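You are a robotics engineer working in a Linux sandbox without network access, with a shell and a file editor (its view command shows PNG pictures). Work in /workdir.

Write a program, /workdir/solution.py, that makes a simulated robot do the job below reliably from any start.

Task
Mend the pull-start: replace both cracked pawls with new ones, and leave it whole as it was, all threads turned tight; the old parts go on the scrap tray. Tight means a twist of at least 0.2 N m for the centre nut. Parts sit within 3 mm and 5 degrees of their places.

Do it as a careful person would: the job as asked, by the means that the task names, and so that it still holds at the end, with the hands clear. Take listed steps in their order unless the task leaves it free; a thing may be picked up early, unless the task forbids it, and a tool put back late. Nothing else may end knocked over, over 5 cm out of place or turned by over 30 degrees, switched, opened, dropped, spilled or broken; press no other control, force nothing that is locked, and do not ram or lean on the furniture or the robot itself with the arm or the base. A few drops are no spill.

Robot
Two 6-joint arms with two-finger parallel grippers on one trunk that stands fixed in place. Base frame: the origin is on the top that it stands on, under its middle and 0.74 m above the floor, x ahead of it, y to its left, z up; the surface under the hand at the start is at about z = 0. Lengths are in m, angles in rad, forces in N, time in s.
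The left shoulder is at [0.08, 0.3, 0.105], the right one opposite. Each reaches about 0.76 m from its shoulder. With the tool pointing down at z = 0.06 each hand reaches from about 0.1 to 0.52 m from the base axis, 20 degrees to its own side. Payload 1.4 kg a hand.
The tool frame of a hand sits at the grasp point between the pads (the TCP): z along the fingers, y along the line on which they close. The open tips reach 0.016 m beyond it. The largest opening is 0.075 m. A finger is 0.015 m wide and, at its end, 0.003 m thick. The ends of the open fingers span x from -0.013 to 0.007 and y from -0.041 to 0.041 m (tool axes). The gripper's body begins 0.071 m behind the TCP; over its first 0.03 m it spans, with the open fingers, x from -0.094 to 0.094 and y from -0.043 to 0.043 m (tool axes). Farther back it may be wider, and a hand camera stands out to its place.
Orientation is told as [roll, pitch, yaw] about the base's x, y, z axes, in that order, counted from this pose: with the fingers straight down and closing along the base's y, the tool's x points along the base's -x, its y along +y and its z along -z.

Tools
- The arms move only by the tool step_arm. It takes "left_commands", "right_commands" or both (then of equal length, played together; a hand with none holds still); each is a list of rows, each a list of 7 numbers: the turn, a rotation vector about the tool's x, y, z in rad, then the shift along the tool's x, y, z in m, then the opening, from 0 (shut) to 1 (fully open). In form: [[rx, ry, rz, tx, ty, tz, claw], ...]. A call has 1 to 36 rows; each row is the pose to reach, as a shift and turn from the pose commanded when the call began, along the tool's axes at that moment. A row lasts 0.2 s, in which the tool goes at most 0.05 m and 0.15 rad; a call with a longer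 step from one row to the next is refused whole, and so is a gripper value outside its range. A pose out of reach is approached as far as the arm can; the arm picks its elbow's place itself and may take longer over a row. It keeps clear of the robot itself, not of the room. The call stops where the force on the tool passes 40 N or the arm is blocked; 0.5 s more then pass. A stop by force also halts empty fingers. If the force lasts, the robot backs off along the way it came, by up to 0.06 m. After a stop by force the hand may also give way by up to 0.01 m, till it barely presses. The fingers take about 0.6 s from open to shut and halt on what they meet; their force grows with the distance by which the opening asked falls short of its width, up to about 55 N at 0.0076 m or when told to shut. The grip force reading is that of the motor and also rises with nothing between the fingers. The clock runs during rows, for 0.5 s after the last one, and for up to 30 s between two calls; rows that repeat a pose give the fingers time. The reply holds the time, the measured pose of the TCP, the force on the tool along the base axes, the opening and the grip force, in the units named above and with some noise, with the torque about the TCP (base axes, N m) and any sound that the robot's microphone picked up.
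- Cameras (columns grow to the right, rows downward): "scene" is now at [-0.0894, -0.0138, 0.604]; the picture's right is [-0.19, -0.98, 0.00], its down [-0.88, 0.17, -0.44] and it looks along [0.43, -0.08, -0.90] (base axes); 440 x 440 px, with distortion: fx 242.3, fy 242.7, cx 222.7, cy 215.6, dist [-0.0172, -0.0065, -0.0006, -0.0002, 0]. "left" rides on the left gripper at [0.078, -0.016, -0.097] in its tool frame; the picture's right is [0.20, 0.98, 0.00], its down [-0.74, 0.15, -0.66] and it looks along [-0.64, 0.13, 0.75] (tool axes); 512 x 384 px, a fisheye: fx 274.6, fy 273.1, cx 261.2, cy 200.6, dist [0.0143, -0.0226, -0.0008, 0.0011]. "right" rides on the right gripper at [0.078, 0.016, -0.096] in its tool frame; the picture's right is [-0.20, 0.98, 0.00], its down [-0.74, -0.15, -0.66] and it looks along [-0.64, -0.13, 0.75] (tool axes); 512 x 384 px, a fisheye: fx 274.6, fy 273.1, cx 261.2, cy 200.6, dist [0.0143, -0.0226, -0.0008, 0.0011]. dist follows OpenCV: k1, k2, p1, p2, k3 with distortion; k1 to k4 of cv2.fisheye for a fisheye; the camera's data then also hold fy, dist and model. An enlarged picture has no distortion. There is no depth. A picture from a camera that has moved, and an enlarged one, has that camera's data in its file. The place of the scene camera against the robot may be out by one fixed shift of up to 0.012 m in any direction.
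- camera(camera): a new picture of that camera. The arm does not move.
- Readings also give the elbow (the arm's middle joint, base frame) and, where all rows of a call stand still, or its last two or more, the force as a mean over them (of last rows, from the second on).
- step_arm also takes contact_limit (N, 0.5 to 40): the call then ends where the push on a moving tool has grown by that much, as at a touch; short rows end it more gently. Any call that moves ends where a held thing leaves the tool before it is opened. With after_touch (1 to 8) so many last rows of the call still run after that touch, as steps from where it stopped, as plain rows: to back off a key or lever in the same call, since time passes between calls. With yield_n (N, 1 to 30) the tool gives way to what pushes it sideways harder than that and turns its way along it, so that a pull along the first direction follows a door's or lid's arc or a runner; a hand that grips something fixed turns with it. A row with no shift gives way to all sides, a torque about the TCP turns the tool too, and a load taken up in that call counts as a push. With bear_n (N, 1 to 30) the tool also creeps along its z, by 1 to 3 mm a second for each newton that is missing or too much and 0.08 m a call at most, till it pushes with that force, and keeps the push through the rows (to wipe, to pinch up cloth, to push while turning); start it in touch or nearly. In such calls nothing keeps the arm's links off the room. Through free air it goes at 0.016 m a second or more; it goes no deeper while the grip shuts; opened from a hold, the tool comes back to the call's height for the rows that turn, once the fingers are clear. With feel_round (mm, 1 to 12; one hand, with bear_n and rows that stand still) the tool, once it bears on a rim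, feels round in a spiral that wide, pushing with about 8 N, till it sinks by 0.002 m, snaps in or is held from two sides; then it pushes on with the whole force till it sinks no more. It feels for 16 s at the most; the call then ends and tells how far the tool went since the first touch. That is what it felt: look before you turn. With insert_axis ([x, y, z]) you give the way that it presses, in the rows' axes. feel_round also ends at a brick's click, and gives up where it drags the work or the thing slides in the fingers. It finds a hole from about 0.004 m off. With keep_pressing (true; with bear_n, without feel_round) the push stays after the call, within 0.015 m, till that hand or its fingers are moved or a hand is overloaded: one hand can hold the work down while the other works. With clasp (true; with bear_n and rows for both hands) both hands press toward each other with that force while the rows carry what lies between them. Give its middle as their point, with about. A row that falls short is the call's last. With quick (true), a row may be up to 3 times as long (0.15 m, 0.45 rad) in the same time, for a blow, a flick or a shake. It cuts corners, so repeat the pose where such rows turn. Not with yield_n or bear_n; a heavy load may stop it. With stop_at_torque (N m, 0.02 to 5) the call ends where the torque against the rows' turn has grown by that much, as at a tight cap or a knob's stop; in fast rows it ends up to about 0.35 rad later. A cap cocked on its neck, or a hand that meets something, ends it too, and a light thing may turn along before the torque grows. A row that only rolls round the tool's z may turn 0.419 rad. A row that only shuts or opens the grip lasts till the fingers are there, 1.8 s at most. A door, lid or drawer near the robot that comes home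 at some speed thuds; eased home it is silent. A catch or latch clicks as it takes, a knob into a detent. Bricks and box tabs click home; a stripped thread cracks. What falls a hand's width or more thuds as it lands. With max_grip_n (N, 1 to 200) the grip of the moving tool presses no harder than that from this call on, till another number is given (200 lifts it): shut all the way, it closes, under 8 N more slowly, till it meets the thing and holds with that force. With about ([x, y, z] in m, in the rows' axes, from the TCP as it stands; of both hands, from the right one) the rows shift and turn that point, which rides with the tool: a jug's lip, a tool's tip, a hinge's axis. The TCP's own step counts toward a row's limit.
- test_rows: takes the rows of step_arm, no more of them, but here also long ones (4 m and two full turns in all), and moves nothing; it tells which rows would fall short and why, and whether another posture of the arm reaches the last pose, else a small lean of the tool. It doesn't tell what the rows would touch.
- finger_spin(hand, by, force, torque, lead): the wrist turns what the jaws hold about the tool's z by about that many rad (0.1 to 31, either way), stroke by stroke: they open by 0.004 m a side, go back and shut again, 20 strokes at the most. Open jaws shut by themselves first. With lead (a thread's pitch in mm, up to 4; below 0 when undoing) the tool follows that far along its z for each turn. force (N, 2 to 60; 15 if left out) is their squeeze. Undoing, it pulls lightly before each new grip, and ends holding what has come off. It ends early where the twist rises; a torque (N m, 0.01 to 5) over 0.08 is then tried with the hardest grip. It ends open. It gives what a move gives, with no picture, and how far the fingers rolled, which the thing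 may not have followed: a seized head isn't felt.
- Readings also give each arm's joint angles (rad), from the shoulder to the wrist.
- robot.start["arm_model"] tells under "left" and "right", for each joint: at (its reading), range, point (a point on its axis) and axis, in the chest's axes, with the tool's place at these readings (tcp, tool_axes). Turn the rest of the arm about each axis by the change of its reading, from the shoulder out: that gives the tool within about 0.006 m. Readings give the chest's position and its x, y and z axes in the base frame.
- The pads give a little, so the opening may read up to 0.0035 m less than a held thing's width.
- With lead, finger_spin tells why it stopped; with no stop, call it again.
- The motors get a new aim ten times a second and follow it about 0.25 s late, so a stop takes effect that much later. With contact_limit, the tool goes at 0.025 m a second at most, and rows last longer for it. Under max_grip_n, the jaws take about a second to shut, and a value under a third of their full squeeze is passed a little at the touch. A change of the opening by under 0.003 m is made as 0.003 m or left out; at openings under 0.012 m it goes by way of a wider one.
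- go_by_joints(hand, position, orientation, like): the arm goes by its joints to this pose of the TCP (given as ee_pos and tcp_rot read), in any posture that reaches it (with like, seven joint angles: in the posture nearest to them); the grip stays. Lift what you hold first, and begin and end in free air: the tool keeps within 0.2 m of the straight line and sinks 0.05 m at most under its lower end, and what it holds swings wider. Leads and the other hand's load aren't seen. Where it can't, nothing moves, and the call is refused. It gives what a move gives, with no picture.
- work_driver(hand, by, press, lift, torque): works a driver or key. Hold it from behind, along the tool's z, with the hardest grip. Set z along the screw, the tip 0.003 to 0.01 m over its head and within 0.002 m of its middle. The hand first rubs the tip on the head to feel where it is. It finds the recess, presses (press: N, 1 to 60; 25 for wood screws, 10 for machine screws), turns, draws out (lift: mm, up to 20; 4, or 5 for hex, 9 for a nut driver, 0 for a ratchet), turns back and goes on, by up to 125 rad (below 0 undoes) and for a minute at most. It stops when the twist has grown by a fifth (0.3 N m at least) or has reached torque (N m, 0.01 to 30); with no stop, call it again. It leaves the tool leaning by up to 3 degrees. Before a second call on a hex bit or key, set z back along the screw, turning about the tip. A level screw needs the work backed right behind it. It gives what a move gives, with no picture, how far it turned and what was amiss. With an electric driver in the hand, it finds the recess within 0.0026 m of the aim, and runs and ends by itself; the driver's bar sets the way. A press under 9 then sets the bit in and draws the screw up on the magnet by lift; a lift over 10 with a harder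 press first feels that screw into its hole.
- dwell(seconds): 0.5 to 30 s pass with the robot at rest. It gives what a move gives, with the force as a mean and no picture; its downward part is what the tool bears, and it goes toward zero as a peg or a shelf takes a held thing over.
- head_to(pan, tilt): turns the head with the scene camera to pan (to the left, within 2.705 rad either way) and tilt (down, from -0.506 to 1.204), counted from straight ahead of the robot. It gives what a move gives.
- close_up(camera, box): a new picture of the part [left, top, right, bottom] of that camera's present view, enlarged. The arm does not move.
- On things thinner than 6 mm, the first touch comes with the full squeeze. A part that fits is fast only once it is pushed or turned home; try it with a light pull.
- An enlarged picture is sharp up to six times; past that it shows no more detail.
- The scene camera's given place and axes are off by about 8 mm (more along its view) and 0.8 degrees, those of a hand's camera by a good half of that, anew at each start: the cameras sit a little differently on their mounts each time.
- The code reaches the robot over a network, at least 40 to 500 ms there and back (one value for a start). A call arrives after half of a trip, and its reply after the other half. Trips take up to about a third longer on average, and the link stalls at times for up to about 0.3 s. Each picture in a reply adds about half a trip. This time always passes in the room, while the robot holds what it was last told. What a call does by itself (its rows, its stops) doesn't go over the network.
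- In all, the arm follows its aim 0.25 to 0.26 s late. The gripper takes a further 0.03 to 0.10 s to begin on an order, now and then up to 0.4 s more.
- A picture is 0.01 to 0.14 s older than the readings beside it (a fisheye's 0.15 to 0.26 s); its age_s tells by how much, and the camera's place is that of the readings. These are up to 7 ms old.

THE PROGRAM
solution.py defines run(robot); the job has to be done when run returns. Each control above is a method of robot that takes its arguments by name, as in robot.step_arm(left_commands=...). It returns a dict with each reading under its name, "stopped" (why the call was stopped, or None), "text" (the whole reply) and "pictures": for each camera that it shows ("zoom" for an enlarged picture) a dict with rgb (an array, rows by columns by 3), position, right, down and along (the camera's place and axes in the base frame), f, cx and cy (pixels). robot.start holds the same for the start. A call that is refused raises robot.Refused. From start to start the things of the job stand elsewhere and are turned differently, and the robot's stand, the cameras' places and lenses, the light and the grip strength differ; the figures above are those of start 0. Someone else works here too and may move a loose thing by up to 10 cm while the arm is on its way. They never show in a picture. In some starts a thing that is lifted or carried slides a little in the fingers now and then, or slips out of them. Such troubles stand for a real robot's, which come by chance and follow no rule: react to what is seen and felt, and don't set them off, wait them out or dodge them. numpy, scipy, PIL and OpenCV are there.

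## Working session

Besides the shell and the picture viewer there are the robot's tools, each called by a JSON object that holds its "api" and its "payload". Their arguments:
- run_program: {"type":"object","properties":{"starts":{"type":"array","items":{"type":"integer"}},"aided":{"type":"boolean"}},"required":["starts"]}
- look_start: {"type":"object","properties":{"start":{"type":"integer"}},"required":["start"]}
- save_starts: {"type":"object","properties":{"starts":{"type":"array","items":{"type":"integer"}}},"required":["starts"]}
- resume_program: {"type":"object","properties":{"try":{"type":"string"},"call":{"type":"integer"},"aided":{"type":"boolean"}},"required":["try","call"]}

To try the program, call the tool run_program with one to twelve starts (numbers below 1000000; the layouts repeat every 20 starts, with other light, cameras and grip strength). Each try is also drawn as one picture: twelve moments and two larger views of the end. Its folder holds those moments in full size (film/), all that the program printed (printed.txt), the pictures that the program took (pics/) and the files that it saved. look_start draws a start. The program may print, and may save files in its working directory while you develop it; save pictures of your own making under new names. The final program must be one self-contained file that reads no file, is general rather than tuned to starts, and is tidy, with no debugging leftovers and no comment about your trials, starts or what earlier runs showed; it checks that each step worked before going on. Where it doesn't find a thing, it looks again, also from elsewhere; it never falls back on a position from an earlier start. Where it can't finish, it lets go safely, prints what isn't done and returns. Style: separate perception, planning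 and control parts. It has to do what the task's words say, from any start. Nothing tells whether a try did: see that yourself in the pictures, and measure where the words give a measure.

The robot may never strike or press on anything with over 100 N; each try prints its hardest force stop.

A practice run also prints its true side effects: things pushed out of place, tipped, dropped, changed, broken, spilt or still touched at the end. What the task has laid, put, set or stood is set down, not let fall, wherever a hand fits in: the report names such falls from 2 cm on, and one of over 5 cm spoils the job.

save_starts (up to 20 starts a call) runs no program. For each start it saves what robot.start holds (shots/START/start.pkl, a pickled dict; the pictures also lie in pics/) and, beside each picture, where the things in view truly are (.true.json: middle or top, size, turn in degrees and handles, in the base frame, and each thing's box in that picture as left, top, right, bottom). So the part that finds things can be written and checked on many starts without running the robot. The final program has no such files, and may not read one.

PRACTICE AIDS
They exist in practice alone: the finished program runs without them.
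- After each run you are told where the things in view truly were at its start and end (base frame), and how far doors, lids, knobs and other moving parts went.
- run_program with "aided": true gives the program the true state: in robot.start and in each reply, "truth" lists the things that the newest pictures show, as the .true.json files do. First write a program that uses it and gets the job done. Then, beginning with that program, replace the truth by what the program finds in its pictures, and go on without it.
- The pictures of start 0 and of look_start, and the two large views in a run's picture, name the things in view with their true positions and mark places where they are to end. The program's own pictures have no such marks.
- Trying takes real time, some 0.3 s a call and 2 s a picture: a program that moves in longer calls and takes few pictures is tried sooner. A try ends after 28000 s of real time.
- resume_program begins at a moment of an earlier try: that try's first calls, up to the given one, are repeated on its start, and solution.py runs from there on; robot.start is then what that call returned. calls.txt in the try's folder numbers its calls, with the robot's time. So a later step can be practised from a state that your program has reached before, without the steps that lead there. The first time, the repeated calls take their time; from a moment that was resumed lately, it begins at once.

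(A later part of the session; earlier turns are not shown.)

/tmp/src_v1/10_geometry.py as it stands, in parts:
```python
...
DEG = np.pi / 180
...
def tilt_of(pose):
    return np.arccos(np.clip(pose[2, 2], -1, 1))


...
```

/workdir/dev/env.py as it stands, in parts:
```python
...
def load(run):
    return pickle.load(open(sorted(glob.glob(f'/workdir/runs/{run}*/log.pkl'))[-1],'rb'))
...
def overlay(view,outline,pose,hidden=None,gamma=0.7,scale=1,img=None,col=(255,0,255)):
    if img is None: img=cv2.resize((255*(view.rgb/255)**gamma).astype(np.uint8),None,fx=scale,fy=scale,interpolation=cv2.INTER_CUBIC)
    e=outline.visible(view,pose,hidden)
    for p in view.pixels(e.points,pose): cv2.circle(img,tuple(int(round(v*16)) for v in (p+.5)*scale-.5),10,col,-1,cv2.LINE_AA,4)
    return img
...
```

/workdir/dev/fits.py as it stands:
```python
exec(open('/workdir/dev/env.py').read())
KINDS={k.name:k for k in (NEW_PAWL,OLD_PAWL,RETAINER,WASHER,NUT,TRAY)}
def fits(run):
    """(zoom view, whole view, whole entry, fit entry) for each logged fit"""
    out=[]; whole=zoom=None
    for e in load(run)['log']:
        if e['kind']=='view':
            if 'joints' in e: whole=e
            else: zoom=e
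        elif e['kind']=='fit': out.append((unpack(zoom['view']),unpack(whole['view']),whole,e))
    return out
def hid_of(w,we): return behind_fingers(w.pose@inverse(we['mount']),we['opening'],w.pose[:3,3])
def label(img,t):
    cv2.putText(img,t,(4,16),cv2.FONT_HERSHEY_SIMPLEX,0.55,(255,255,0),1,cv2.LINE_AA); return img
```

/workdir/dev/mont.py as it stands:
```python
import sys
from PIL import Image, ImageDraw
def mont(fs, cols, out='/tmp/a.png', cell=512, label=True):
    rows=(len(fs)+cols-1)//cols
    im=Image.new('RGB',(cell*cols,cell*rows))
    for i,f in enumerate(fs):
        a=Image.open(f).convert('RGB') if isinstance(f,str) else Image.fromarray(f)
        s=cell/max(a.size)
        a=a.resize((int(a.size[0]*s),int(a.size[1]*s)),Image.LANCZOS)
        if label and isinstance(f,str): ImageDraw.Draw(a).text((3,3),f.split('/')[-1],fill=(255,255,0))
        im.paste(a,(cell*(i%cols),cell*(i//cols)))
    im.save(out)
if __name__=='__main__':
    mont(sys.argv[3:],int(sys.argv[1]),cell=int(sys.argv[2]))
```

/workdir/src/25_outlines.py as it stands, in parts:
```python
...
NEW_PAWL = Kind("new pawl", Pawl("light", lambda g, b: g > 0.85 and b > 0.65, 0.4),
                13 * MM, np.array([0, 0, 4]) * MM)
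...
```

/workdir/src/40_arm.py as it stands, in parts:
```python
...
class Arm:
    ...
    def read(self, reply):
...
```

```bash
cd /workdir && awk '/STEP 1 /,/STEP 2 /' runs/009_start9/notes.txt | sed 's/  */ /g' | cut -c1-150 | sed -n '26,62p'; python3 - <<'E'
exec(open('/workdir/dev/env.py').read())
L=load('009_start9')['log']
for e in L:
    if e['kind']=='truth':
        c=e['call']; d={t['name']:t for t in e['truth']}
        if 55<=c<=70: print(c,d['pull-start']['yaw'],d.get('centre nut',{}).get('yaw'),d.get('centre nut',{}).get('centre'))
E
```

```text
rim left 12.2 201 1.0 [-0.01 0.03 0.02 0.42 0.13 0.32]
 nut at [-0.11 0.11 0.37 0.29 74.86] 1.0 housing [3.36 0.55 0.57]
 home 0 [-0.27 0.11 0.21 0.59 0.9 -0.82]
stroke 1 0.38 True roll 115 F [ 2.6 -1.1 2.5] M [-0.05 -0.08 -0.06] 26.4 None
rim left 12.3 202 1.0 [-0. 0.01 0.61 -0.33 0.35 0. ]
 nut at [-0.08 0.13 0.45 0.37 75.65] 0.98 housing [3.97 0.68 1.05]
 home 2 [-0.14 0.1 0.1 0.12 0.21 -1.39]
stroke 1 0.38 True roll 115 F [2.2 0.9 0.3] M [-0.05 0.02 -0.13] 27.0 None
rim left 12.0 183 0.87 [ 0.02 -0.05 0.27 -3.93 -0.93 0.23]
 nut at [-0.04 0.1 0.32 0.32 76.25] 0.96 housing [4.24 4.65 2.1 ]
 home 1 [ 0.1 0.05 0.22 -0.88 -0. 0.99]
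stroke 1 0.38 True roll 115 F [ 1.7 -1.5 1.3] M [ 0.01 -0.04 -0.03] 26.2 None
 pull 0.5 [-0.8 -0.2 -5.4]
rim left 12.0 180 0.87 [ 0.08 0.05 0.05 0.09 -0.03 0.27]
 nut at [-0.15 0.11 0.37 0.48 77.75] 1.0 housing [4.28 4.57 1.93]
 home 0 [ 0.15 -0.04 0.33 -0.47 1.18 0.66]
stroke 1 0.38 True roll 115 F [ 3.8 -1.5 1.6] M [ 0.07 0.05 -0.03] 26.7 None
 pull 0.2 [-2.1 0.7 -6.7]
rim left 11.9 184 0.87 [-0.03 0.05 1.45 -0.1 1.62 0.05]
 nut at [-0.11 0.12 0.47 0.39 78.12] 0.98 housing [5.73 3.81 3.41]
 home 1 [-0.14 0.06 -0.19 0.22 0.4 0.63]
stroke 1 0.38 True roll 115 F [ 3.4 -0.4 2.2] M [ 0.03 0.04 -0.07] 26.9 None
 pull 0.4 [-0.7 -0.3 -5.9]
rim left 11.9 182 0.87 [0.03 0.08 0.37 0.12 0.08 0.06]
 nut at [-0.05 0.13 0.41 0.36 78.81] 1.0 housing [6.1 3.61 3.35]
 home 1 [-0.44 0.13 -0.06 -0.23 0.98 -0.59]
stroke 1 0.38 True roll 115 F [ 3. -1.1 -0.2] M [-0.01 0.02 -0.02] 26.2 None
 pull 4.2 [-0.7 1.7 -2.5]
rim left 11.6 171 0.75 [-0.18 -0.02 0.16 0.32 -0.47 0.11]
== STEP 2 set the nut aside call 98 t 166.5 12:38:57
55 -87.0 106.0 [0.315, 0.1, 0.082]
56 -87.0 106.0 [0.315, 0.1, 0.082]
57 -86.0 -25.0 [0.315, 0.1, 0.083]
58 -86.0 -25.0 [0.315, 0.1, 0.083]
59 -86.0 -25.0 [0.315, 0.1, 0.083]
60 -86.0 -25.0 [0.315, 0.1, 0.083]
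61 -86.0 -25.0 [0.315, 0.1, 0.083]
62 -86.0 -25.0 [0.315, 0.1, 0.083]
63 -86.0 -25.0 [0.315, 0.1, 0.083]
64 -77.0 -155.0 [0.319, 0.101, 0.084]
65 -77.0 -155.0 [0.319, 0.101, 0.084]
66 -77.0 -155.0 [0.319, 0.101, 0.084]
67 -77.0 -155.0 [0.319, 0.101, 0.084]
68 -77.0 -155.0 [0.319, 0.101, 0.084]
69 -77.0 -155.0 [0.319, 0.101, 0.084]
70 -77.0 75.0 [0.319, 0.101, 0.084]
```

```bash
cd /workdir && grep -h TEXT runs/011_start*/notes.txt | sed 's/.*\(\[.*\]\)$/\1/' | sort | uniq -c; python3 - <<'E'
exec(open('/workdir/dev/fits.py').read())
import json
for n in range(20):
    T=json.load(open(glob.glob(f'/workdir/shots/{n}/pics/*scene*.true.json')[0])); T=T if isinstance(T,list) else T['things']
    ax=[t for t in T if t['name']=='centre nut'][0]['centre']
    for t in T:
        if t['name']=='white pawl' and t['centre'][0]-ax[0]<-0.095: print(n,'dx',round(t['centre'][0]-ax[0]+0.12,3),{k:t[k] for k in t if k not in('name','box')})
ims=[]
for run in ('008_start4','008_start7','008_start9','009_start4'):
    k=0
    for z,w,we,e in fits(run):
        if e['name']=='new pawl' and e['what']=='locate' and e['guess'][0,3]<e['housing'][0,3]-0.105 and k<2:
            k+=1; ims.append(label(overlay(z,NEW_PAWL.outline,e['pose'],hid_of(w,we)),f"{run} {e['support']:.2f} z{e['pose'][2,3]*1000:.1f} t{tilt_of(e['pose'])/DEG:.0f}"))
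mont(ims,3)
E
```

```text
     19 []
2 dx 0.015 {'centre': [0.16, -0.026, 0.017], 'size': [0.041, 0.013, 0.012], 'yaw': -49.0, 'tilt': 0, 'foot_top_z': [0.011, 0.023]}
2 dx 0.021 {'centre': [0.166, -0.073, 0.017], 'size': [0.041, 0.013, 0.012], 'yaw': 176.0, 'tilt': 0, 'foot_top_z': [0.011, 0.023]}
3 dx 0.016 {'centre': [0.211, -0.153, 0.017], 'size': [0.041, 0.013, 0.012], 'yaw': 78.0, 'tilt': 0, 'foot_top_z': [0.011, 0.023]}
4 dx -0.011 {'centre': [0.184, -0.156, 0.012], 'size': [0.041, 0.013, 0.012], 'yaw': -42.0, 'tilt': 24, 'foot_top_z': [-0.001, 0.026]}
6 dx 0.004 {'centre': [0.149, -0.035, 0.017], 'size': [0.041, 0.013, 0.012], 'yaw': 131.0, 'tilt': 0, 'foot_top_z': [0.011, 0.023]}
7 dx -0.013 {'centre': [0.132, -0.112, 0.012], 'size': [0.041, 0.013, 0.012], 'yaw': 172.0, 'tilt': 25, 'foot_top_z': [-0.002, 0.027]}
8 dx 0.003 {'centre': [0.148, -0.127, 0.017], 'size': [0.041, 0.013, 0.012], 'yaw': -46.0, 'tilt': 0, 'foot_top_z': [0.011, 0.023]}
9 dx -0.011 {'centre': [0.184, -0.105, 0.013], 'size': [0.041, 0.013, 0.012], 'yaw': -2.0, 'tilt': 21, 'foot_top_z': [0.0, 0.026]}
11 dx 0.006 {'centre': [0.151, -0.099, 0.017], 'size': [0.041, 0.013, 0.012], 'yaw': -76.0, 'tilt': 0, 'foot_top_z': [0.011, 0.023]}
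15 dx -0.024 {'centre': [0.121, -0.033, 0.006], 'size': [0.041, 0.013, 0.012], 'yaw': -63.0, 'tilt': 0, 'foot_top_z': [0.0, 0.012]}
16 dx -0.083 {'centre': [0.062, -0.088, 0.006], 'size': [0.041, 0.013, 0.012], 'yaw': -65.0, 'tilt': 0, 'foot_top_z': [0.0, 0.012]}
17 dx -0.078 {'centre': [0.117, -0.009, 0.006], 'size': [0.041, 0.013, 0.012], 'yaw': 71.0, 'tilt': 0, 'foot_top_z': [0.0, 0.012]}
17 dx 0.017 {'centre': [0.212, -0.189, 0.017], 'size': [0.041, 0.013, 0.012], 'yaw': 65.0, 'tilt': 0, 'foot_top_z': [0.011, 0.023]}
18 dx 0.024 {'centre': [0.169, 0.004, 0.017], 'size': [0.041, 0.013, 0.012], 'yaw': -160.0, 'tilt': 0, 'foot_top_z': [0.011, 0.023]}
19 dx 0.02 {'centre': [0.165, -0.058, 0.017], 'size': [0.041, 0.013, 0.012], 'yaw': -32.0, 'tilt': 0, 'foot_top_z': [0.011, 0.023]}
```

View /tmp/a.png

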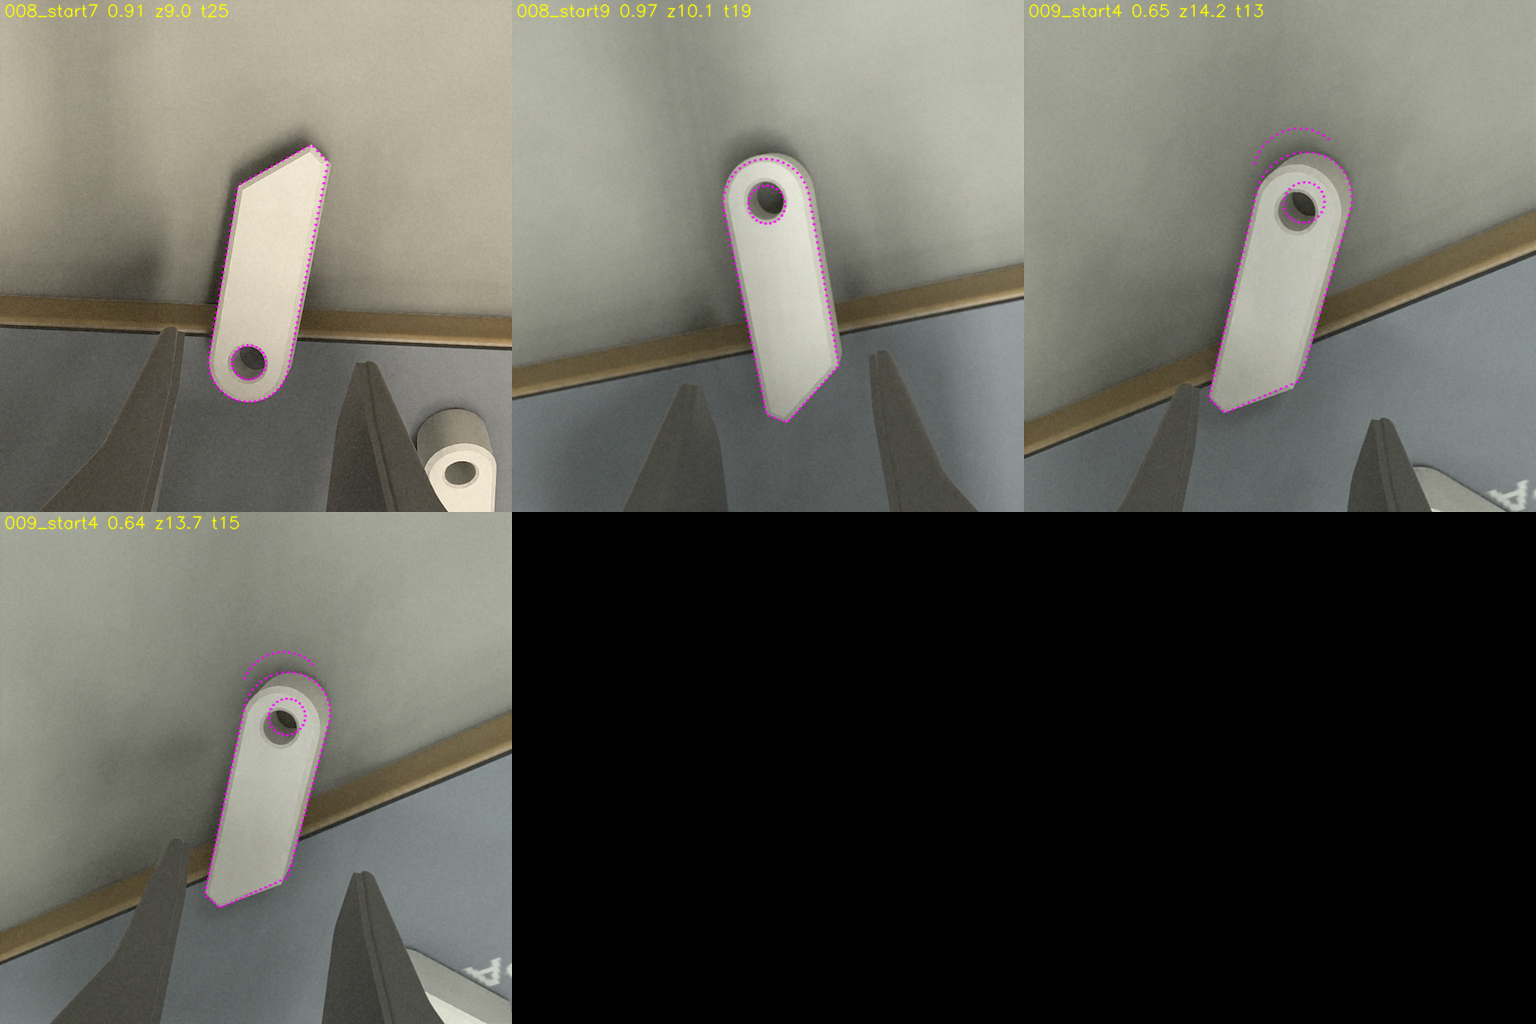

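```bash
cd /workdir; ls; ls src dev exp; wc -l src/*; cat src/10_geometry.py src/20_view.py
```

```text
dev
exp
pics
runs
shots
solution.py
src
start0
dev:
avg.py
ba1.py
ba2.py
build.py
cmp1.py
cmp2.py
devhead.py
ed.py
env.py
fing1.py
fing2.py
fits.py
kin1.py
lib0.py
mock.py
mont.py
parts1.py
vis0.py

exp:
hold.py
press.py
relay.py

src:
10_geometry.py
20_view.py
25_outlines.py
30_bench.py
40_arm.py
50_eyes.py
60_planner.py
70_handler.py
80_nut.py
90_job.py
  123 src/10_geometry.py
  219 src/20_view.py
  206 src/25_outlines.py
  138 src/30_bench.py
  280 src/40_arm.py
  253 src/50_eyes.py
  170 src/60_planner.py
  274 src/70_handler.py
  124 src/80_nut.py
   94 src/90_job.py
 1881 total
"""Replace the two cracked pawls of a pull-start and put it together again.

Perception  fits outlines of the known parts to the pictures.  The housing's green rim is the
            reference that ties the head camera and both (inexact) arms to one frame.
Control     moves the soft arms in that frame, making up for their friction.
Planning    picks arms, grips and places, and runs the steps of the job, checking each of them.

Poses are 4 x 4 matrices in metres; a twist is a rotation vector followed by a shift.
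"""
from collections import namedtuple
from itertools import islice

import cv2
import numpy as np
from scipy import ndimage, signal
from scipy.spatial.transform import Rotation

MM = 0.001
DEG = np.pi / 180
UP = np.array([0.0, 0.0, 1.0])


class Trouble(Exception):
    """A step of the job could not be done."""


class Hindered(Trouble):
    """Something went wrong that another try may get over."""


class Lost(Trouble):
    """A thing is not where it was last seen."""

    def __init__(self, thing):
        super().__init__("a thing is not to be seen")
        self.thing = thing


# ---------------------------------------------------------------------------------------------
# Geometry
# ---------------------------------------------------------------------------------------------

def pose_of(rotation=np.eye(3), position=(0, 0, 0)):
    pose = np.eye(4)
    pose[:3, :3] = rotation
    pose[:3, 3] = position
    return pose


def shift(x=0.0, y=0.0, z=0.0):
    return pose_of(position=(x, y, z))


def turn(vector):
    return pose_of(cv2.Rodrigues(np.array(vector, float))[0])


def flat(x, y, z, yaw=0.0):
    """The pose of a thing that lies level."""
    return shift(x, y, z) @ turn(UP * yaw)


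def raised(pose, height):
    return shift(z=height) @ pose


def levelled(pose, point):
    """The pose with its tilt taken out, turning about a point of the thing."""
    return flat(*carry(pose, point), yaw_of(pose)) @ shift(*-np.asarray(point))


def inverse(pose):
    return pose_of(pose[:3, :3].T, -pose[:3, :3].T @ pose[:3, 3])


def carry(pose, points):
    return np.asarray(points) @ pose[:3, :3].T + pose[:3, 3]


def from_twist(twist):
    return shift(*twist[3:]) @ turn(twist[:3])


def to_twist(pose):
    return np.r_[Rotation.from_matrix(pose[:3, :3]).as_rotvec(), pose[:3, 3]]


def blend(start, end, share):
    return start @ from_twist(share * to_twist(inverse(start) @ end))


def yaw_of(pose):
    return np.arctan2(pose[1, 0], pose[0, 0])


def tilt_of(pose):
    return np.arccos(np.clip(pose[2, 2], -1, 1))


def wrap(angle):
    return (angle + np.pi) % (2 * np.pi) - np.pi


def unit(vectors):
    return vectors / (np.linalg.norm(vectors, axis=-1, keepdims=True) + 1e-12)


def apart(first, second):
    """The level distance between two poses."""
    return np.linalg.norm(first[:2, 3] - second[:2, 3])


def spread(angles, lengths):
    """Standard deviations of a twist, from degrees and millimetres."""
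    return np.r_[np.ones(3) * angles * DEG, np.ones(3) * lengths * MM]


def square_up(matrix):
    left, _, right = np.linalg.svd(matrix)
    return left @ right


POINTING_DOWN = pose_of(np.diag([-1.0, 1.0, -1.0]))


# ---------------------------------------------------------------------------------------------
# Perception: pictures, and outlines fitted to them
# ---------------------------------------------------------------------------------------------

SHADES = {
    "green": lambda r, g, b: g - b,
    "brass": lambda r, g, b: np.min([g - b, 3 * r - 2 * g - b, 2.5 * g - r - 1.5 * b], 0).clip(0),
    "red": lambda r, g, b: r - g,
    "ruddy": lambda r, g, b: 150 * (r - g) / (r + g + 20),
    "brown": lambda r, g, b: 2 * np.minimum(r - g, g - b).clip(0),
    "light": lambda r, g, b: (r + g + b) / 3,
}


class View:
    """One picture with its lens, and the best known pose of its camera."""

    def __init__(self, picture):
        self.rgb = np.asarray(picture["rgb"], np.float32)
        self.size = np.array(self.rgb.shape[1::-1])
        self.focal = np.array([picture["f"], picture.get("fy", picture["f"])])
        self.centre = np.array([picture["cx"], picture["cy"]]) - 0.5
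        self.model = picture.get("model")
        self.dist = np.array(picture.get("dist", np.zeros(5)), float)
        axes = np.array([picture["right"], picture["down"], picture["along"]]).T
        self.told_pose = pose_of(square_up(axes), picture["position"])
        self.pose = self.told_pose
        self._shades = {"colour": self.rgb}

    def shade(self, name):
        if name not in self._shades:
            self._shades[name] = SHADES[name](*np.moveaxis(self.rgb, -1, 0))
        return self._shades[name]

    def _bend(self, angle):
        return 1 + sum(k * angle ** (2 * n + 2) for n, k in enumerate(self.dist[:4]))

    def lens(self, points):
        """Pixels of points that are given in the camera's axes."""
        if self.model == "fisheye":
            off_axis = np.hypot(points[..., 0], points[..., 1]) + 1e-12
            angle = np.arctan2(off_axis, points[..., 2])
            plane = points[..., :2] * (angle * self._bend(angle) / off_axis)[..., None]
        else:
            plane = points[..., :2] / np.maximum(points[..., 2:], MM)
            if self.model == "radial":
                k1, k2, p1, p2, k3 = self.dist
                x, y = plane[..., 0], plane[..., 1]
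                r2 = x * x + y * y
                gain = 1 + r2 * (k1 + r2 * (k2 + r2 * k3))
                plane = np.stack([x * gain + 2 * p1 * x * y + p2 * (r2 + 2 * x * x),
                                  y * gain + p1 * (r2 + 2 * y * y) + 2 * p2 * x * y], -1)
        return plane * self.focal + self.centre

    def pixels(self, points, pose=np.eye(4)):
        return self.lens(carry(inverse(self.pose) @ pose, points))

    def rays(self, pixels):
        plane = (np.asarray(pixels, float) - self.centre) / self.focal
        if self.model == "fisheye":
            radius = np.linalg.norm(plane, axis=-1, keepdims=True) + 1e-12
            angle = radius
            for _ in range(8):
                angle = radius / self._bend(angle)
            rays = np.concatenate([plane * np.sin(angle) / radius, np.cos(angle)], -1)
        else:
            rays = np.concatenate([plane, np.ones_like(plane[..., :1])], -1)
            for _ in range(5):
                rays[..., :2] += plane - (self.lens(rays) - self.centre) / self.focal
        return unit(rays) @ self.pose[:3, :3].T

    def on_level(self, pixels, height):
        """The points at the given height that these pixels show."""
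        rays = self.rays(pixels)
        eye = self.pose[:3, 3]
        return eye + rays * (height - eye[2]) / np.minimum(rays[..., 2:], -0.02)

    def shows(self, pixels, margin=4):
        return np.all((pixels > margin) & (pixels < self.size - 1 - margin), axis=-1)

    def pixels_per_mm(self, pose):
        return self.focal[0] * MM / np.linalg.norm(pose[:3, 3] - self.pose[:3, 3])


def sample(image, pixels):
    grid = pixels.reshape(-1, pixels.shape[-2], 2).astype(np.float32)
    values = cv2.remap(image, grid[..., 0], grid[..., 1], cv2.INTER_LINEAR,
                       borderMode=cv2.BORDER_REPLICATE)
    return values.reshape(pixels.shape[:-1] + image.shape[2:])


# Points on a thing's edges, in its own axes.  Going outward the shade falls (sense 1), rises
# (sense -1) or changes either way (sense 0).
Edges = namedtuple("Edges", "points outward tangent sense")
Fit = namedtuple("Fit", "pose information support count")


def join(*edges):
    return Edges(*(np.concatenate(field) for field in zip(*edges)))


def only(edges, chosen):
    return Edges(*(field[chosen] for field in edges))


def arc(radius, height, angles, centre=(0, 0), sense=1):
    outward = np.stack([np.cos(angles), np.sin(angles), 0 * angles], -1)
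    return Edges(np.r_[centre, height] + radius * outward, outward, np.cross(UP, outward),
                 np.full(len(angles), sense))


def line(start, end, outward, count, sense=1):
    start, end = np.array(start, float), np.array(end, float)
    shares = (np.arange(count)[:, None] + 0.5) / count
    return Edges(start + shares * (end - start), np.tile(unit(np.array(outward, float)), (count, 1)),
                 np.tile(unit(end - start), (count, 1)), np.full(count, sense))


def facing(edges, eye):
    """How far the wall under each edge point is turned to the eye, from -1 to 1."""
    return np.sum(unit(eye - edges.points) * edges.outward, -1)


def drawn(view, edges, pose):
    """The pixels of the edges, and their outward directions in the picture."""
    pixels = view.pixels(edges.points, pose)
    along = unit(view.pixels(edges.points + 1e-4 * edges.tangent, pose) - pixels)
    out = view.pixels(edges.points + 1e-4 * edges.outward, pose) - pixels
    normals = np.stack([along[:, 1], -along[:, 0]], -1)
    return pixels, normals * np.where(np.sum(normals * out, -1) < 0, -1, 1)[:, None]


def signed(slopes, sense):
    """Edge strength from the slopes of a shade (or of all three colours) going outward."""
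    if slopes.ndim == 3:
        return np.linalg.norm(slopes, axis=-1) / np.sqrt(3)
    return np.where(sense[:, None] == 0, np.abs(slopes), -slopes * sense[:, None])


def find_edges(image, pixels, normals, sense, reach):
    """For each pixel, the offset along its normal to the best edge, and that edge's strength."""
    step = 0.5
    offsets = np.arange(-reach - 3, reach + 3.01, step)
    lines = pixels[:, None] + offsets[None, :, None] * normals[:, None]
    sideways = np.stack([-normals[:, 1], normals[:, 0]], -1)[:, None]
    profiles = sum(sample(image, lines + k * sideways) for k in (-1, 0, 1)) / 3
    slopes = ndimage.gaussian_filter1d(profiles, 1 / step, axis=1, order=1) / step
    strength, offsets = signed(slopes, sense)[:, 5:-5], offsets[5:-5]
    before, here, after = strength[:, :-2], strength[:, 1:-1], strength[:, 2:]
    peaks = np.where((here >= before) & (here >= after), here, 0)
    best = np.argmax(peaks / (1 + (offsets[1:-1] / reach) ** 2), axis=1)
    a, b, c = (field[np.arange(len(best)), best] for field in (before, peaks, after))
    fine = np.clip(0.5 * (a - c) / np.minimum(a - 2 * b + c, -1e-6), -1, 1)
    return offsets[1:-1][best] + step * fine, b


class Outline:
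    """What a kind of thing looks like: its edges as seen from an eye, and the shade they show in."""
    shade = "colour"
    faintest = 3.0

    def edges(self, eye):
        raise NotImplementedError

    def visible(self, view, pose, hidden=None):
        edges = self.edges(carry(inverse(pose), view.pose[:3, 3]))
        shown = view.shows(view.pixels(edges.points, pose))
        if hidden is not None:
            shown &= ~hidden(carry(pose, edges.points))
        return only(edges, shown)

    def slide(self, view, pose, reach, hidden=None):
        """Slides the outline over the picture by up to reach pixels: the best pose and its score."""
        edges = self.visible(view, pose, hidden)
        if len(edges.points) < 12:
            return pose, 0.0
        pixels, normals = drawn(view, edges, pose)
        step = max(1.0, reach / 14)
        steps = np.arange(-reach, reach + 0.1, step)
        moves = np.stack(np.meshgrid(steps, steps), -1).reshape(-1, 2)
        image = cv2.GaussianBlur(view.shade(self.shade), (0, 0), step)
        places = pixels[:, None] + moves[None]
        span = step * normals[:, None]
        rise = sample(image, places + span) - sample(image, places - span)
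        strength = signed(rise, edges.sense)
        scores = np.mean(strength / (np.abs(strength) + 4 * self.faintest), axis=0)
        middle = pixels.mean(0)
        before, after = view.rays(np.array([middle, middle + moves[np.argmax(scores)]]))
        distance = np.linalg.norm(carry(pose, edges.points).mean(0) - view.pose[:3, 3])
        return shift(*(distance * (after - before))) @ pose, scores.max()

    def fit(self, view, pose, doubt, reaches, expected=None, hidden=None, noise=0.6):
        """Refines a pose; doubt is how far it may be from the expected one, in the thing's axes."""
        expected = pose if expected is None else expected
        prior = np.diag(doubt ** -2.0)
        for reach in reaches:
            edges = self.visible(view, pose, hidden)
            if len(edges.points) < 12:
                return Fit(pose, prior * 0, 0.0, 0)
            pixels, normals = drawn(view, edges, pose)
            offsets, strength = find_edges(view.shade(self.shade), pixels, normals, edges.sense, reach)
            targets = pixels + offsets[:, None] * normals
            trust = np.clip(strength / self.faintest - 0.7, 0, 1)

            def misses(trial):
                return np.sum((view.pixels(edges.points, trial) - targets) * normals, -1)

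            for _ in range(4):
                miss = misses(pose)
                slopes = np.stack([misses(pose @ from_twist(nudge)) - miss
                                   for nudge in np.eye(6) * 1e-6], -1) / 1e-6
                weights = trust / (1 + (miss / (0.3 * reach)) ** 2) / max(noise, 0.2 * reach) ** 2
                information = slopes.T @ (weights[:, None] * slopes)
                pull = slopes.T @ (weights * miss) + prior @ to_twist(inverse(expected) @ pose)
                pose = pose @ from_twist(-np.linalg.solve(information + prior, pull))
        agree = (np.abs(misses(pose)) < 0.5 * reach) & (trust > 0.3)
        return Fit(pose, information, agree.mean(), int(agree.sum()))
```

```bash
cd /workdir; cat src/25_outlines.py src/30_bench.py
```

```text
# ---------------------------------------------------------------------------------------------
# Perception: the shapes of the things.  Heights of the housing count from the table.
# ---------------------------------------------------------------------------------------------

BOARD_TOP, REEL_TOP, PIN_TOP, STUD_TOP = 11 * MM, 41 * MM, 52 * MM, 82 * MM
TIP = 16 * MM                      # how far the fingers reach beyond the tool point
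FULL_OPENING = 75 * MM
TURN = np.arange(0, 360, 3) * DEG


class Rim(Outline):
    """The green rim of the housing with its three lugs."""
    shade = "green"
    height, inner, outer, reel = 34 * MM, 70.06 * MM, 76 * MM, 64 * MM

    def __init__(self):
        between_lugs = np.abs(wrap(3 * TURN)) > 45 * DEG
        outside, holes = [arc(self.outer, self.height, TURN[between_lugs])], []
        for number, angle in enumerate(np.array([0, 120, 240]) * DEG):
            way = np.array([np.cos(angle), np.sin(angle)])
            around = np.arange(-80, 81, 10) * DEG
            if number == 0:                    # the rope's guide stands out beyond this lug
                around = around[np.abs(around) > 65 * DEG]
            outside.append(arc(9.94 * MM, self.height, angle + around, 82.2 * MM * way))
            holes.append(arc(2.9 * MM, self.height, TURN[::8], 84.3 * MM * way, sense=-1))
        self.inside = arc(self.inner, 34.85 * MM, TURN, sense=-1)
        self.outside, self.holes = join(*outside), join(*holes)

    def edges(self, eye):
        edges = join(self.inside, only(self.outside, facing(self.outside, eye) < 0),
                     only(self.holes, facing(self.holes, eye) > 0))
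        sight = eye - edges.points
        over_reel = edges.points + sight * (REEL_TOP - edges.points[:, 2:]) / sight[:, 2:]
        return only(edges, np.linalg.norm(over_reel[:, :2], axis=1) > self.reel)


class Fingers(Outline):
    """The ends of the two dark fingers, in the tool's axes."""
    shade = "light"
    faintest = 2.0
    # Corners of one finger: x, y beyond its pad, z.
    far_edge = np.array([[-6.4, 0, 14.35], [-18.7, 0.07, 1.2], [-31.2, 0.9, -12.6]]) * MM
    back = np.array([[5.3, 2.87, 14.8], [5.2, 5.65, -0.3], [5.1, 7.5, -10.3]]) * MM
    point = np.array([[4.4, 0.9, 16], [4.4, 1.9, 16]]) * MM

    def __init__(self, opening):
        lines = []
        for side in (-1, 1):
            far, back, point = ((corners + [0, opening / 2, 0]) * [1, side, 1]
                                for corners in (self.far_edge, self.back, self.point))
            lines += [line(*far[:2], (0, -side, 0), 12, -1), line(*far[1:], (0, -side, 0), 8, -1),
                      line(*back[:2], (0, side, 0), 12, -1), line(*back[1:], (0, side, 0), 6, -1),
                      line(*point, UP, 8, -1)]
        self.lines = join(*lines)

    def edges(self, eye):
        return self.lines


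def behind_fingers(tool, opening, eye):
    """A test for points that the fingers may hide from the eye."""
    to_tool = inverse(tool)
    eye = carry(to_tool, eye)

    def hidden(points):
        points = carry(to_tool, points)
        x, y, z = np.moveaxis(points[:, None] + np.linspace(0.01, 0.7, 90)[:, None]
                              * (eye - points)[:, None], -1, 0)
        rise = TIP - z
        depth = np.abs(y) - opening / 2
        thickness = np.maximum(3.5 * MM + 0.19 * rise, 0.42 * rise - 2 * MM)
        inside = ((rise > -0.7 * MM) & (depth > -0.5 * MM) & (depth < thickness + 0.7 * MM)
                  & (x < 6.5 * MM + 0.07 * rise) & (x > -7.5 * MM - 0.95 * rise))
        body = (z < -55 * MM) & (x < 20 * MM)
        return (inside | body).any(1)
    return hidden


class Prism(Outline):
    """A low body with upright, bevelled walls, known by its silhouette and its tint.

    Sizes are given in millimetres.  The silhouette repeats after a turn of period.
    """

    def __init__(self, contour, foot, top, bevel, period, shade, tint, roughness=0.4, taper=0):
        self.contour, self.period, self.shade, self.tint = contour, period, shade, tint
        self.insets = np.array([bevel + taper, taper, 0, bevel]) * MM
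        self.levels = np.array([foot, foot + bevel, top - bevel, top]) * MM
        self.roughness = roughness
        self.radius = np.linalg.norm(contour.points, axis=1).max()
        self.middle = UP * self.levels.mean()

    def edges(self, eye):
        points, outward = self.contour.points, self.contour.outward
        towards = eye - points
        corner = np.argmin(np.outer(towards[:, 2], self.insets)
                           + np.outer(np.sum(towards * outward, -1), self.levels), axis=1)
        return self.contour._replace(points=points - self.insets[corner, None] * outward
                                     + self.levels[corner, None] * UP)

    def search(self, view, near, radius, hidden=None):
        """Likely level poses within radius of a pose and at its height, the best first."""
        step = max(0.7 * MM, radius / 100)
        plane = near[2, 3] + self.middle[2]
        cells = int((radius + self.radius) / step) + 2
        axis = np.arange(-cells, cells + 1) * step
        grid = np.stack(np.meshgrid(near[0, 3] + axis, near[1, 3] + axis, plane), -1)[:, :, 0]
        power = 2 if self.shade == "colour" else 1
        field = self._slopes(view, grid, step) ** power
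        turns = np.arange(-self.period / 2, self.period / 2, 10 * DEG) if self.period else [0]
        poses = [flat(*near[:3, 3], yaw_of(near) + angle) for angle in turns]
        scores = [signal.correlate(field, self._stencil(view, pose, step, power, hidden), "same", "fft").real
                  for pose in poses]
        inside = np.abs(axis) <= radius
        best = np.max(scores, 0) * inside * inside[:, None]
        highest = ndimage.maximum_filter(best, int(self.radius / step / 2) * 2 + 1)
        peaks = sorted(map(tuple, np.argwhere((best == highest) & (best > 0.15))), key=lambda peak: -best[peak])
        return [shift(axis[column], axis[row]) @ poses[np.argmax([score[row, column] for score in scores])]
                for row, column in peaks[:5]]

    def _slopes(self, view, grid, step):
        """The way in which the shade falls over a level grid, as complex numbers of up to unit size."""
        pixels = view.pixels(grid)
        blur = max(0.5, 0.5 * step / MM * view.pixels_per_mm(shift(*grid.mean((0, 1)))))
        shade = view.shade("light" if self.shade == "colour" else self.shade)
        image = sample(cv2.GaussianBlur(shade, (0, 0), blur), pixels)
        field = -(cv2.Sobel(image, -1, 1, 0) + 1j * cv2.Sobel(image, -1, 0, 1)) / 8
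        return field / (np.abs(field) + 0.7 * self.faintest) * view.shows(pixels)

    def _stencil(self, view, pose, step, power, hidden):
        """The silhouette's outward directions, laid out on such a grid."""
        edges = self.edges(carry(inverse(pose), view.pose[:3, 3]))
        if hidden is not None:
            edges = only(edges, ~hidden(carry(pose, edges.points)))
        places = view.on_level(view.pixels(edges.points, pose), pose[2, 3] + self.middle[2]) - pose[:3, 3]
        half = int(np.abs(places[:, :2]).max(initial=step) / step) + 1
        stencil = np.zeros((2 * half + 1,) * 2, complex)
        columns, rows = np.round(places[:, :2] / step).astype(int).T + half
        weights = edges.sense if power == 1 else np.ones(len(places))
        np.add.at(stencil, (rows, columns), weights * (edges.outward @ pose[:2, :3].T @ [1, 1j]) ** power)
        return stencil / max(np.abs(weights).sum(), 20)

    def match(self, view, pose, doubt, expected=None, hidden=None, first_reach=1.6):
        """A fit whose support is nil unless enough of the thing shows and its tint is right."""
        reaches = np.maximum(np.geomspace(max(first_reach, 2 * self.roughness), self.roughness, 5) * view.pixels_per_mm(pose),
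                             np.linspace(3, 1.5, 5))
        fit = self.fit(view, pose, doubt, reaches, expected, hidden)
        face = carry(fit.pose, 0.7 * self.contour.points + UP * self.levels[-1])
        face = face[view.shows(view.pixels(face)) & (True if hidden is None else ~hidden(face))]
        if fit.count < 0.25 * len(self.contour.points) or len(face) < 5:
            return fit._replace(support=0.0)
        r, g, b = np.median(sample(view.rgb, view.pixels(face)[None])[0], 0) + 1
        record("tint", shade=self.shade, rgb=(r, g, b), support=fit.support)  # DEV
        return fit if self.tint(g / r, b / r) else fit._replace(support=0.0)


class Pawl(Prism):
    """A pawl: its top face with the hole, and the foot of the walls that are turned to the eye."""

    def __init__(self, shade, tint, roughness):
        super().__init__(PAWL_CONTOUR, 0, 12, 0.85, 360 * DEG, shade, tint, roughness)
        self.hole = arc(2.75 * MM, 11.55 * MM, TURN[::5], PAWL_HOLE[:2], sense=-1)

    def edges(self, eye):
        silhouette = super().edges(eye)
        top = np.where(silhouette.points[:, 2:] > self.middle[2], silhouette.points,
                       self.contour.points + UP * self.levels[2])
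        foot = only(silhouette, facing(silhouette, eye) > 0.12)
        return join(silhouette._replace(points=top), foot._replace(sense=0 * foot.sense), self.hole)


def polygon(corners, spacing):
    """The straight edges through corners that run counterclockwise round a thing, in millimetres."""
    corners = np.c_[corners, np.zeros(len(corners))] * MM
    return join(*(line(start, end, np.cross(end - start, UP),
                       max(2, int(np.linalg.norm(end - start) / MM / spacing)))
                  for start, end in zip(corners, corners[1:])))


def disc(radius, sense=1):
    return arc(radius * MM, 0, TURN, sense=sense)


RIM = Rim()
PAWL_HOLE = np.array([-14 * MM, 0, 0])
PAWL_CONTOUR = join(arc(6.5 * MM, 0, np.arange(94, 270, 7.5) * DEG, PAWL_HOLE[:2]),
                    polygon([(-14, -6.5), (18.5, -6.5), (20.5, -3.5), (12.6, 6.5), (-14, 6.5)], 0.9))
TRAY_CONTOUR = polygon([(-53, -45), (53, -45), (60, -38), (60, 38), (53, 45), (-53, 45), (-60, 38),
                        (-60, -38), (-53, -45)], 3)

# A kind of thing: its outline, its width between the pads, the point that the fingertips go to,
# and the (radius, top) of a hub that stands out of it.
Kind = namedtuple("Kind", "name outline width grip hub", defaults=(None, None, None))
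NEW_PAWL = Kind("new pawl", Pawl("light", lambda g, b: g > 0.85 and b > 0.65, 0.4),
                13 * MM, np.array([0, 0, 4]) * MM)
OLD_PAWL = Kind("cracked pawl", Pawl("brown", lambda g, b: 0.5 < g < 0.9 and b < 0.65, 0.6),
                13 * MM, np.array([0, 0, 4]) * MM)
RETAINER = Kind("retainer", Prism(disc(32, 0), 1.2, 1.2, 0, 0, "colour", lambda g, b: g > 0.8 and b > 0.65, 0.6),
                24 * MM, np.array([0, 0, 4.5]) * MM, (12 * MM, 12 * MM))
WASHER = Kind("washer", Prism(disc(14), 0, 7, 0.8, 0, "red", lambda g, b: g < 0.6),
              28 * MM, np.array([0, 0, 1.5]) * MM)
NUT = Kind("nut", Prism(disc(14), 4, 14, 0.6, 0, "brass", lambda g, b: g > 0.62 and b < 0.7 * g, 0.8),
           28 * MM, np.array([0, 0, 3.5]) * MM)
TRAY = Kind("scrap tray", Prism(TRAY_CONTOUR, 3, 26, 1.5, 180 * DEG, "ruddy", lambda g, b: g < 0.6, 2, taper=3))


# ---------------------------------------------------------------------------------------------
# Perception: what is known about the bench
# ---------------------------------------------------------------------------------------------

TRAY_FLOOR = 2 * MM
PITCH = 1.25 * MM
# Where the parts sit, in the housing's axes.
PAWL_SEATS = [turn(UP * angle) @ flat(25 * MM, 0, REEL_TOP, 75 * DEG) @ shift(*-PAWL_HOLE)
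              for angle in (np.pi, 0)]
RETAINER_SEAT, WASHER_SEAT, NUT_SEAT = (shift(z=height * MM) for height in (53, 65, 72))
THREAD_START = shift(z=79.5 * MM)


class Housing:
    """Where the loose housing stands, and whether it may have been pushed since it was seen."""

    def __init__(self, pose):
        self.pose, self.touched = pose, False


class Thing:
    """A loose thing.  It lies on the bench or rides on a carrier: the housing, the tray or an arm."""

    def __init__(self, kind, local, carrier=None):
        self.kind, self.local, self.carrier = kind, local, carrier

    @property
    def pose(self):
        return self.local if self.carrier is None else self.carrier.pose @ self.local

    def settle(self, pose, carrier):
        self.local, self.carrier = pose if carrier is None else inverse(carrier.pose) @ pose, carrier

    def underside(self):
        """Points all over its foot, in its own axes."""
        contour = self.kind.outline.contour.points[::4]
        return np.vstack([contour * share for share in (1, 0.65, 0.3)])


def box(low_x, high_x, half_width):
    return np.array([(low_x, -half_width, 0), (high_x, -half_width, 0), (high_x, half_width, 0),
                     (low_x, half_width, 0)])


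def hand_points(opening):
    """Points on the underside of the fingers and of the hand's body, in the tool's axes."""
    rise, share, side = np.meshgrid(np.arange(0, 0.07, 0.004), np.linspace(0, 1, 7), (-1, 1))
    x = 5 * MM - share * (11.5 * MM + np.minimum(0.95 * rise, 0.05))
    thickness = np.maximum(3 * MM + 0.19 * rise, 0.42 * rise - 2 * MM) * (1 - 0.5 * share)
    fingers = [np.stack([x, side * (opening / 2 + depth), TIP - rise], -1) for depth in (0, thickness)]
    body = np.stack(np.meshgrid(np.linspace(-0.094, 0.094, 20), np.linspace(-0.043, 0.043, 9), -0.071), -1)
    return np.vstack([points.reshape(-1, 3) for points in fingers + [body]])


class Terrain:
    """The height of whatever stands on the table, as a map."""
    CELL, CORNER, SHAPE = 2 * MM, np.array([-0.2, -0.7]), (700, 500)

    def __init__(self, solids, margin):
        self.heights = np.zeros(self.SHAPE, np.float32)
        for corners, top, hollow in sorted(solids, key=lambda solid: solid[1]):
            cells = [self._cells(corners)]
            if hollow:
                cv2.polylines(self.heights, cells, True, float(top), 2)
            else:
                cv2.fillPoly(self.heights, cells, float(top))
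        size = 2 * round(margin / self.CELL) + 1
        self.heights = cv2.dilate(self.heights, cv2.getStructuringElement(cv2.MORPH_ELLIPSE, (size, size)))

    def _cells(self, points):
        return np.round((points[:, :2] - self.CORNER) / self.CELL).astype(np.int32)

    def under(self, points):
        columns, rows = np.clip(self._cells(points), 0, np.array(self.SHAPE[::-1]) - 1).T
        return self.heights[rows, columns]

    def clearance(self, points):
        return (points[:, 2] - self.under(points)).min()


class Bench:
    """The job board, laid out round the place where the housing was first seen, and the things on it."""
    BOARD = box(-0.12, 0.19, 0.36)

    def __init__(self, housing_pose):
        self.board = housing_pose
        self.housing = Housing(housing_pose)
        self.old_pawls = [Thing(OLD_PAWL, seat, self.housing) for seat in PAWL_SEATS]
        self.retainer = Thing(RETAINER, RETAINER_SEAT, self.housing)
        self.washer = Thing(WASHER, WASHER_SEAT, self.housing)
        self.nut = Thing(NUT, NUT_SEAT, self.housing)
        self.new_pawls, self.tray = [], None

    @property
    def things(self):
        tray = [self.tray] if self.tray else []
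        return self.old_pawls + self.new_pawls + [self.retainer, self.washer, self.nut] + tray

    def inside_board(self, point):
        """How far a point is inside the board's edge, and that edge's outward direction."""
        local = carry(inverse(self.board), point)[:2]
        depths = np.r_[local - self.BOARD[0, :2], self.BOARD[2, :2] - local]
        ways = np.vstack([-self.board[:3, :2].T, self.board[:3, :2].T])
        return depths.min(), ways[np.argmin(depths)]

    def floor(self, point):
        """The height of what a thing at this point lies on, and the carrier that this belongs to."""
        if apart(shift(*point), self.housing.pose) < Rim.inner:
            return REEL_TOP, self.housing
        if self.tray and np.all(np.abs(carry(inverse(self.tray.pose), point)[:2]) < TRAY_CONTOUR.points.max(0)[:2]):
            return self.tray.pose[2, 3] + TRAY_FLOOR, self.tray
        return BOARD_TOP * (self.inside_board(point)[0] > 0), None

    def terrain(self, margin, without=None):
        def post(pose, radius, top):
            return carry(pose, disc(radius / MM).points), top, False

        housing = self.housing.pose
        solids = [(carry(self.board, self.BOARD), BOARD_TOP, False),
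                  (carry(housing, box(0, 0.13, 0.045)), REEL_TOP, False),
                  post(housing, 0.094, REEL_TOP), post(housing, 9 * MM, 53 * MM), post(housing, 4 * MM, STUD_TOP)]
        solids += [post(housing @ seat @ shift(*PAWL_HOLE), 2 * MM, PIN_TOP) for seat in PAWL_SEATS]
        # The robot's mast and feet, the leaflet behind the board, and what may stand beside the board.
        solids += [post(np.eye(4), 0.05, 0.05), post(np.eye(4), 0.025, 0.6)]
        solids += [post(shift(0.06, y), 0.055, 0.3) for y in (-0.3, 0.3)]
        solids += [(carry(self.board, box(0.21 + depth, 0.5, 0.23)), 2.8 * depth + 0.03, False)
                   for depth in np.arange(0, 0.1, 0.01)]
        solids += [(carry(self.board @ shift(y=y), box(-0.12, 0.3, 0.1)), 0.15, False) for y in (-0.5, 0.5)]
        for thing in self.things:
            if thing is without:
                continue
            outline, pose = thing.kind.outline, thing.pose
            solids.append((carry(pose, outline.contour.points), pose[2, 3] + outline.levels[-1], thing is self.tray))
            if thing.kind.hub:
                solids.append(post(pose, thing.kind.hub[0], pose[2, 3] + thing.kind.hub[1]))
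        return Terrain(solids, margin)
```

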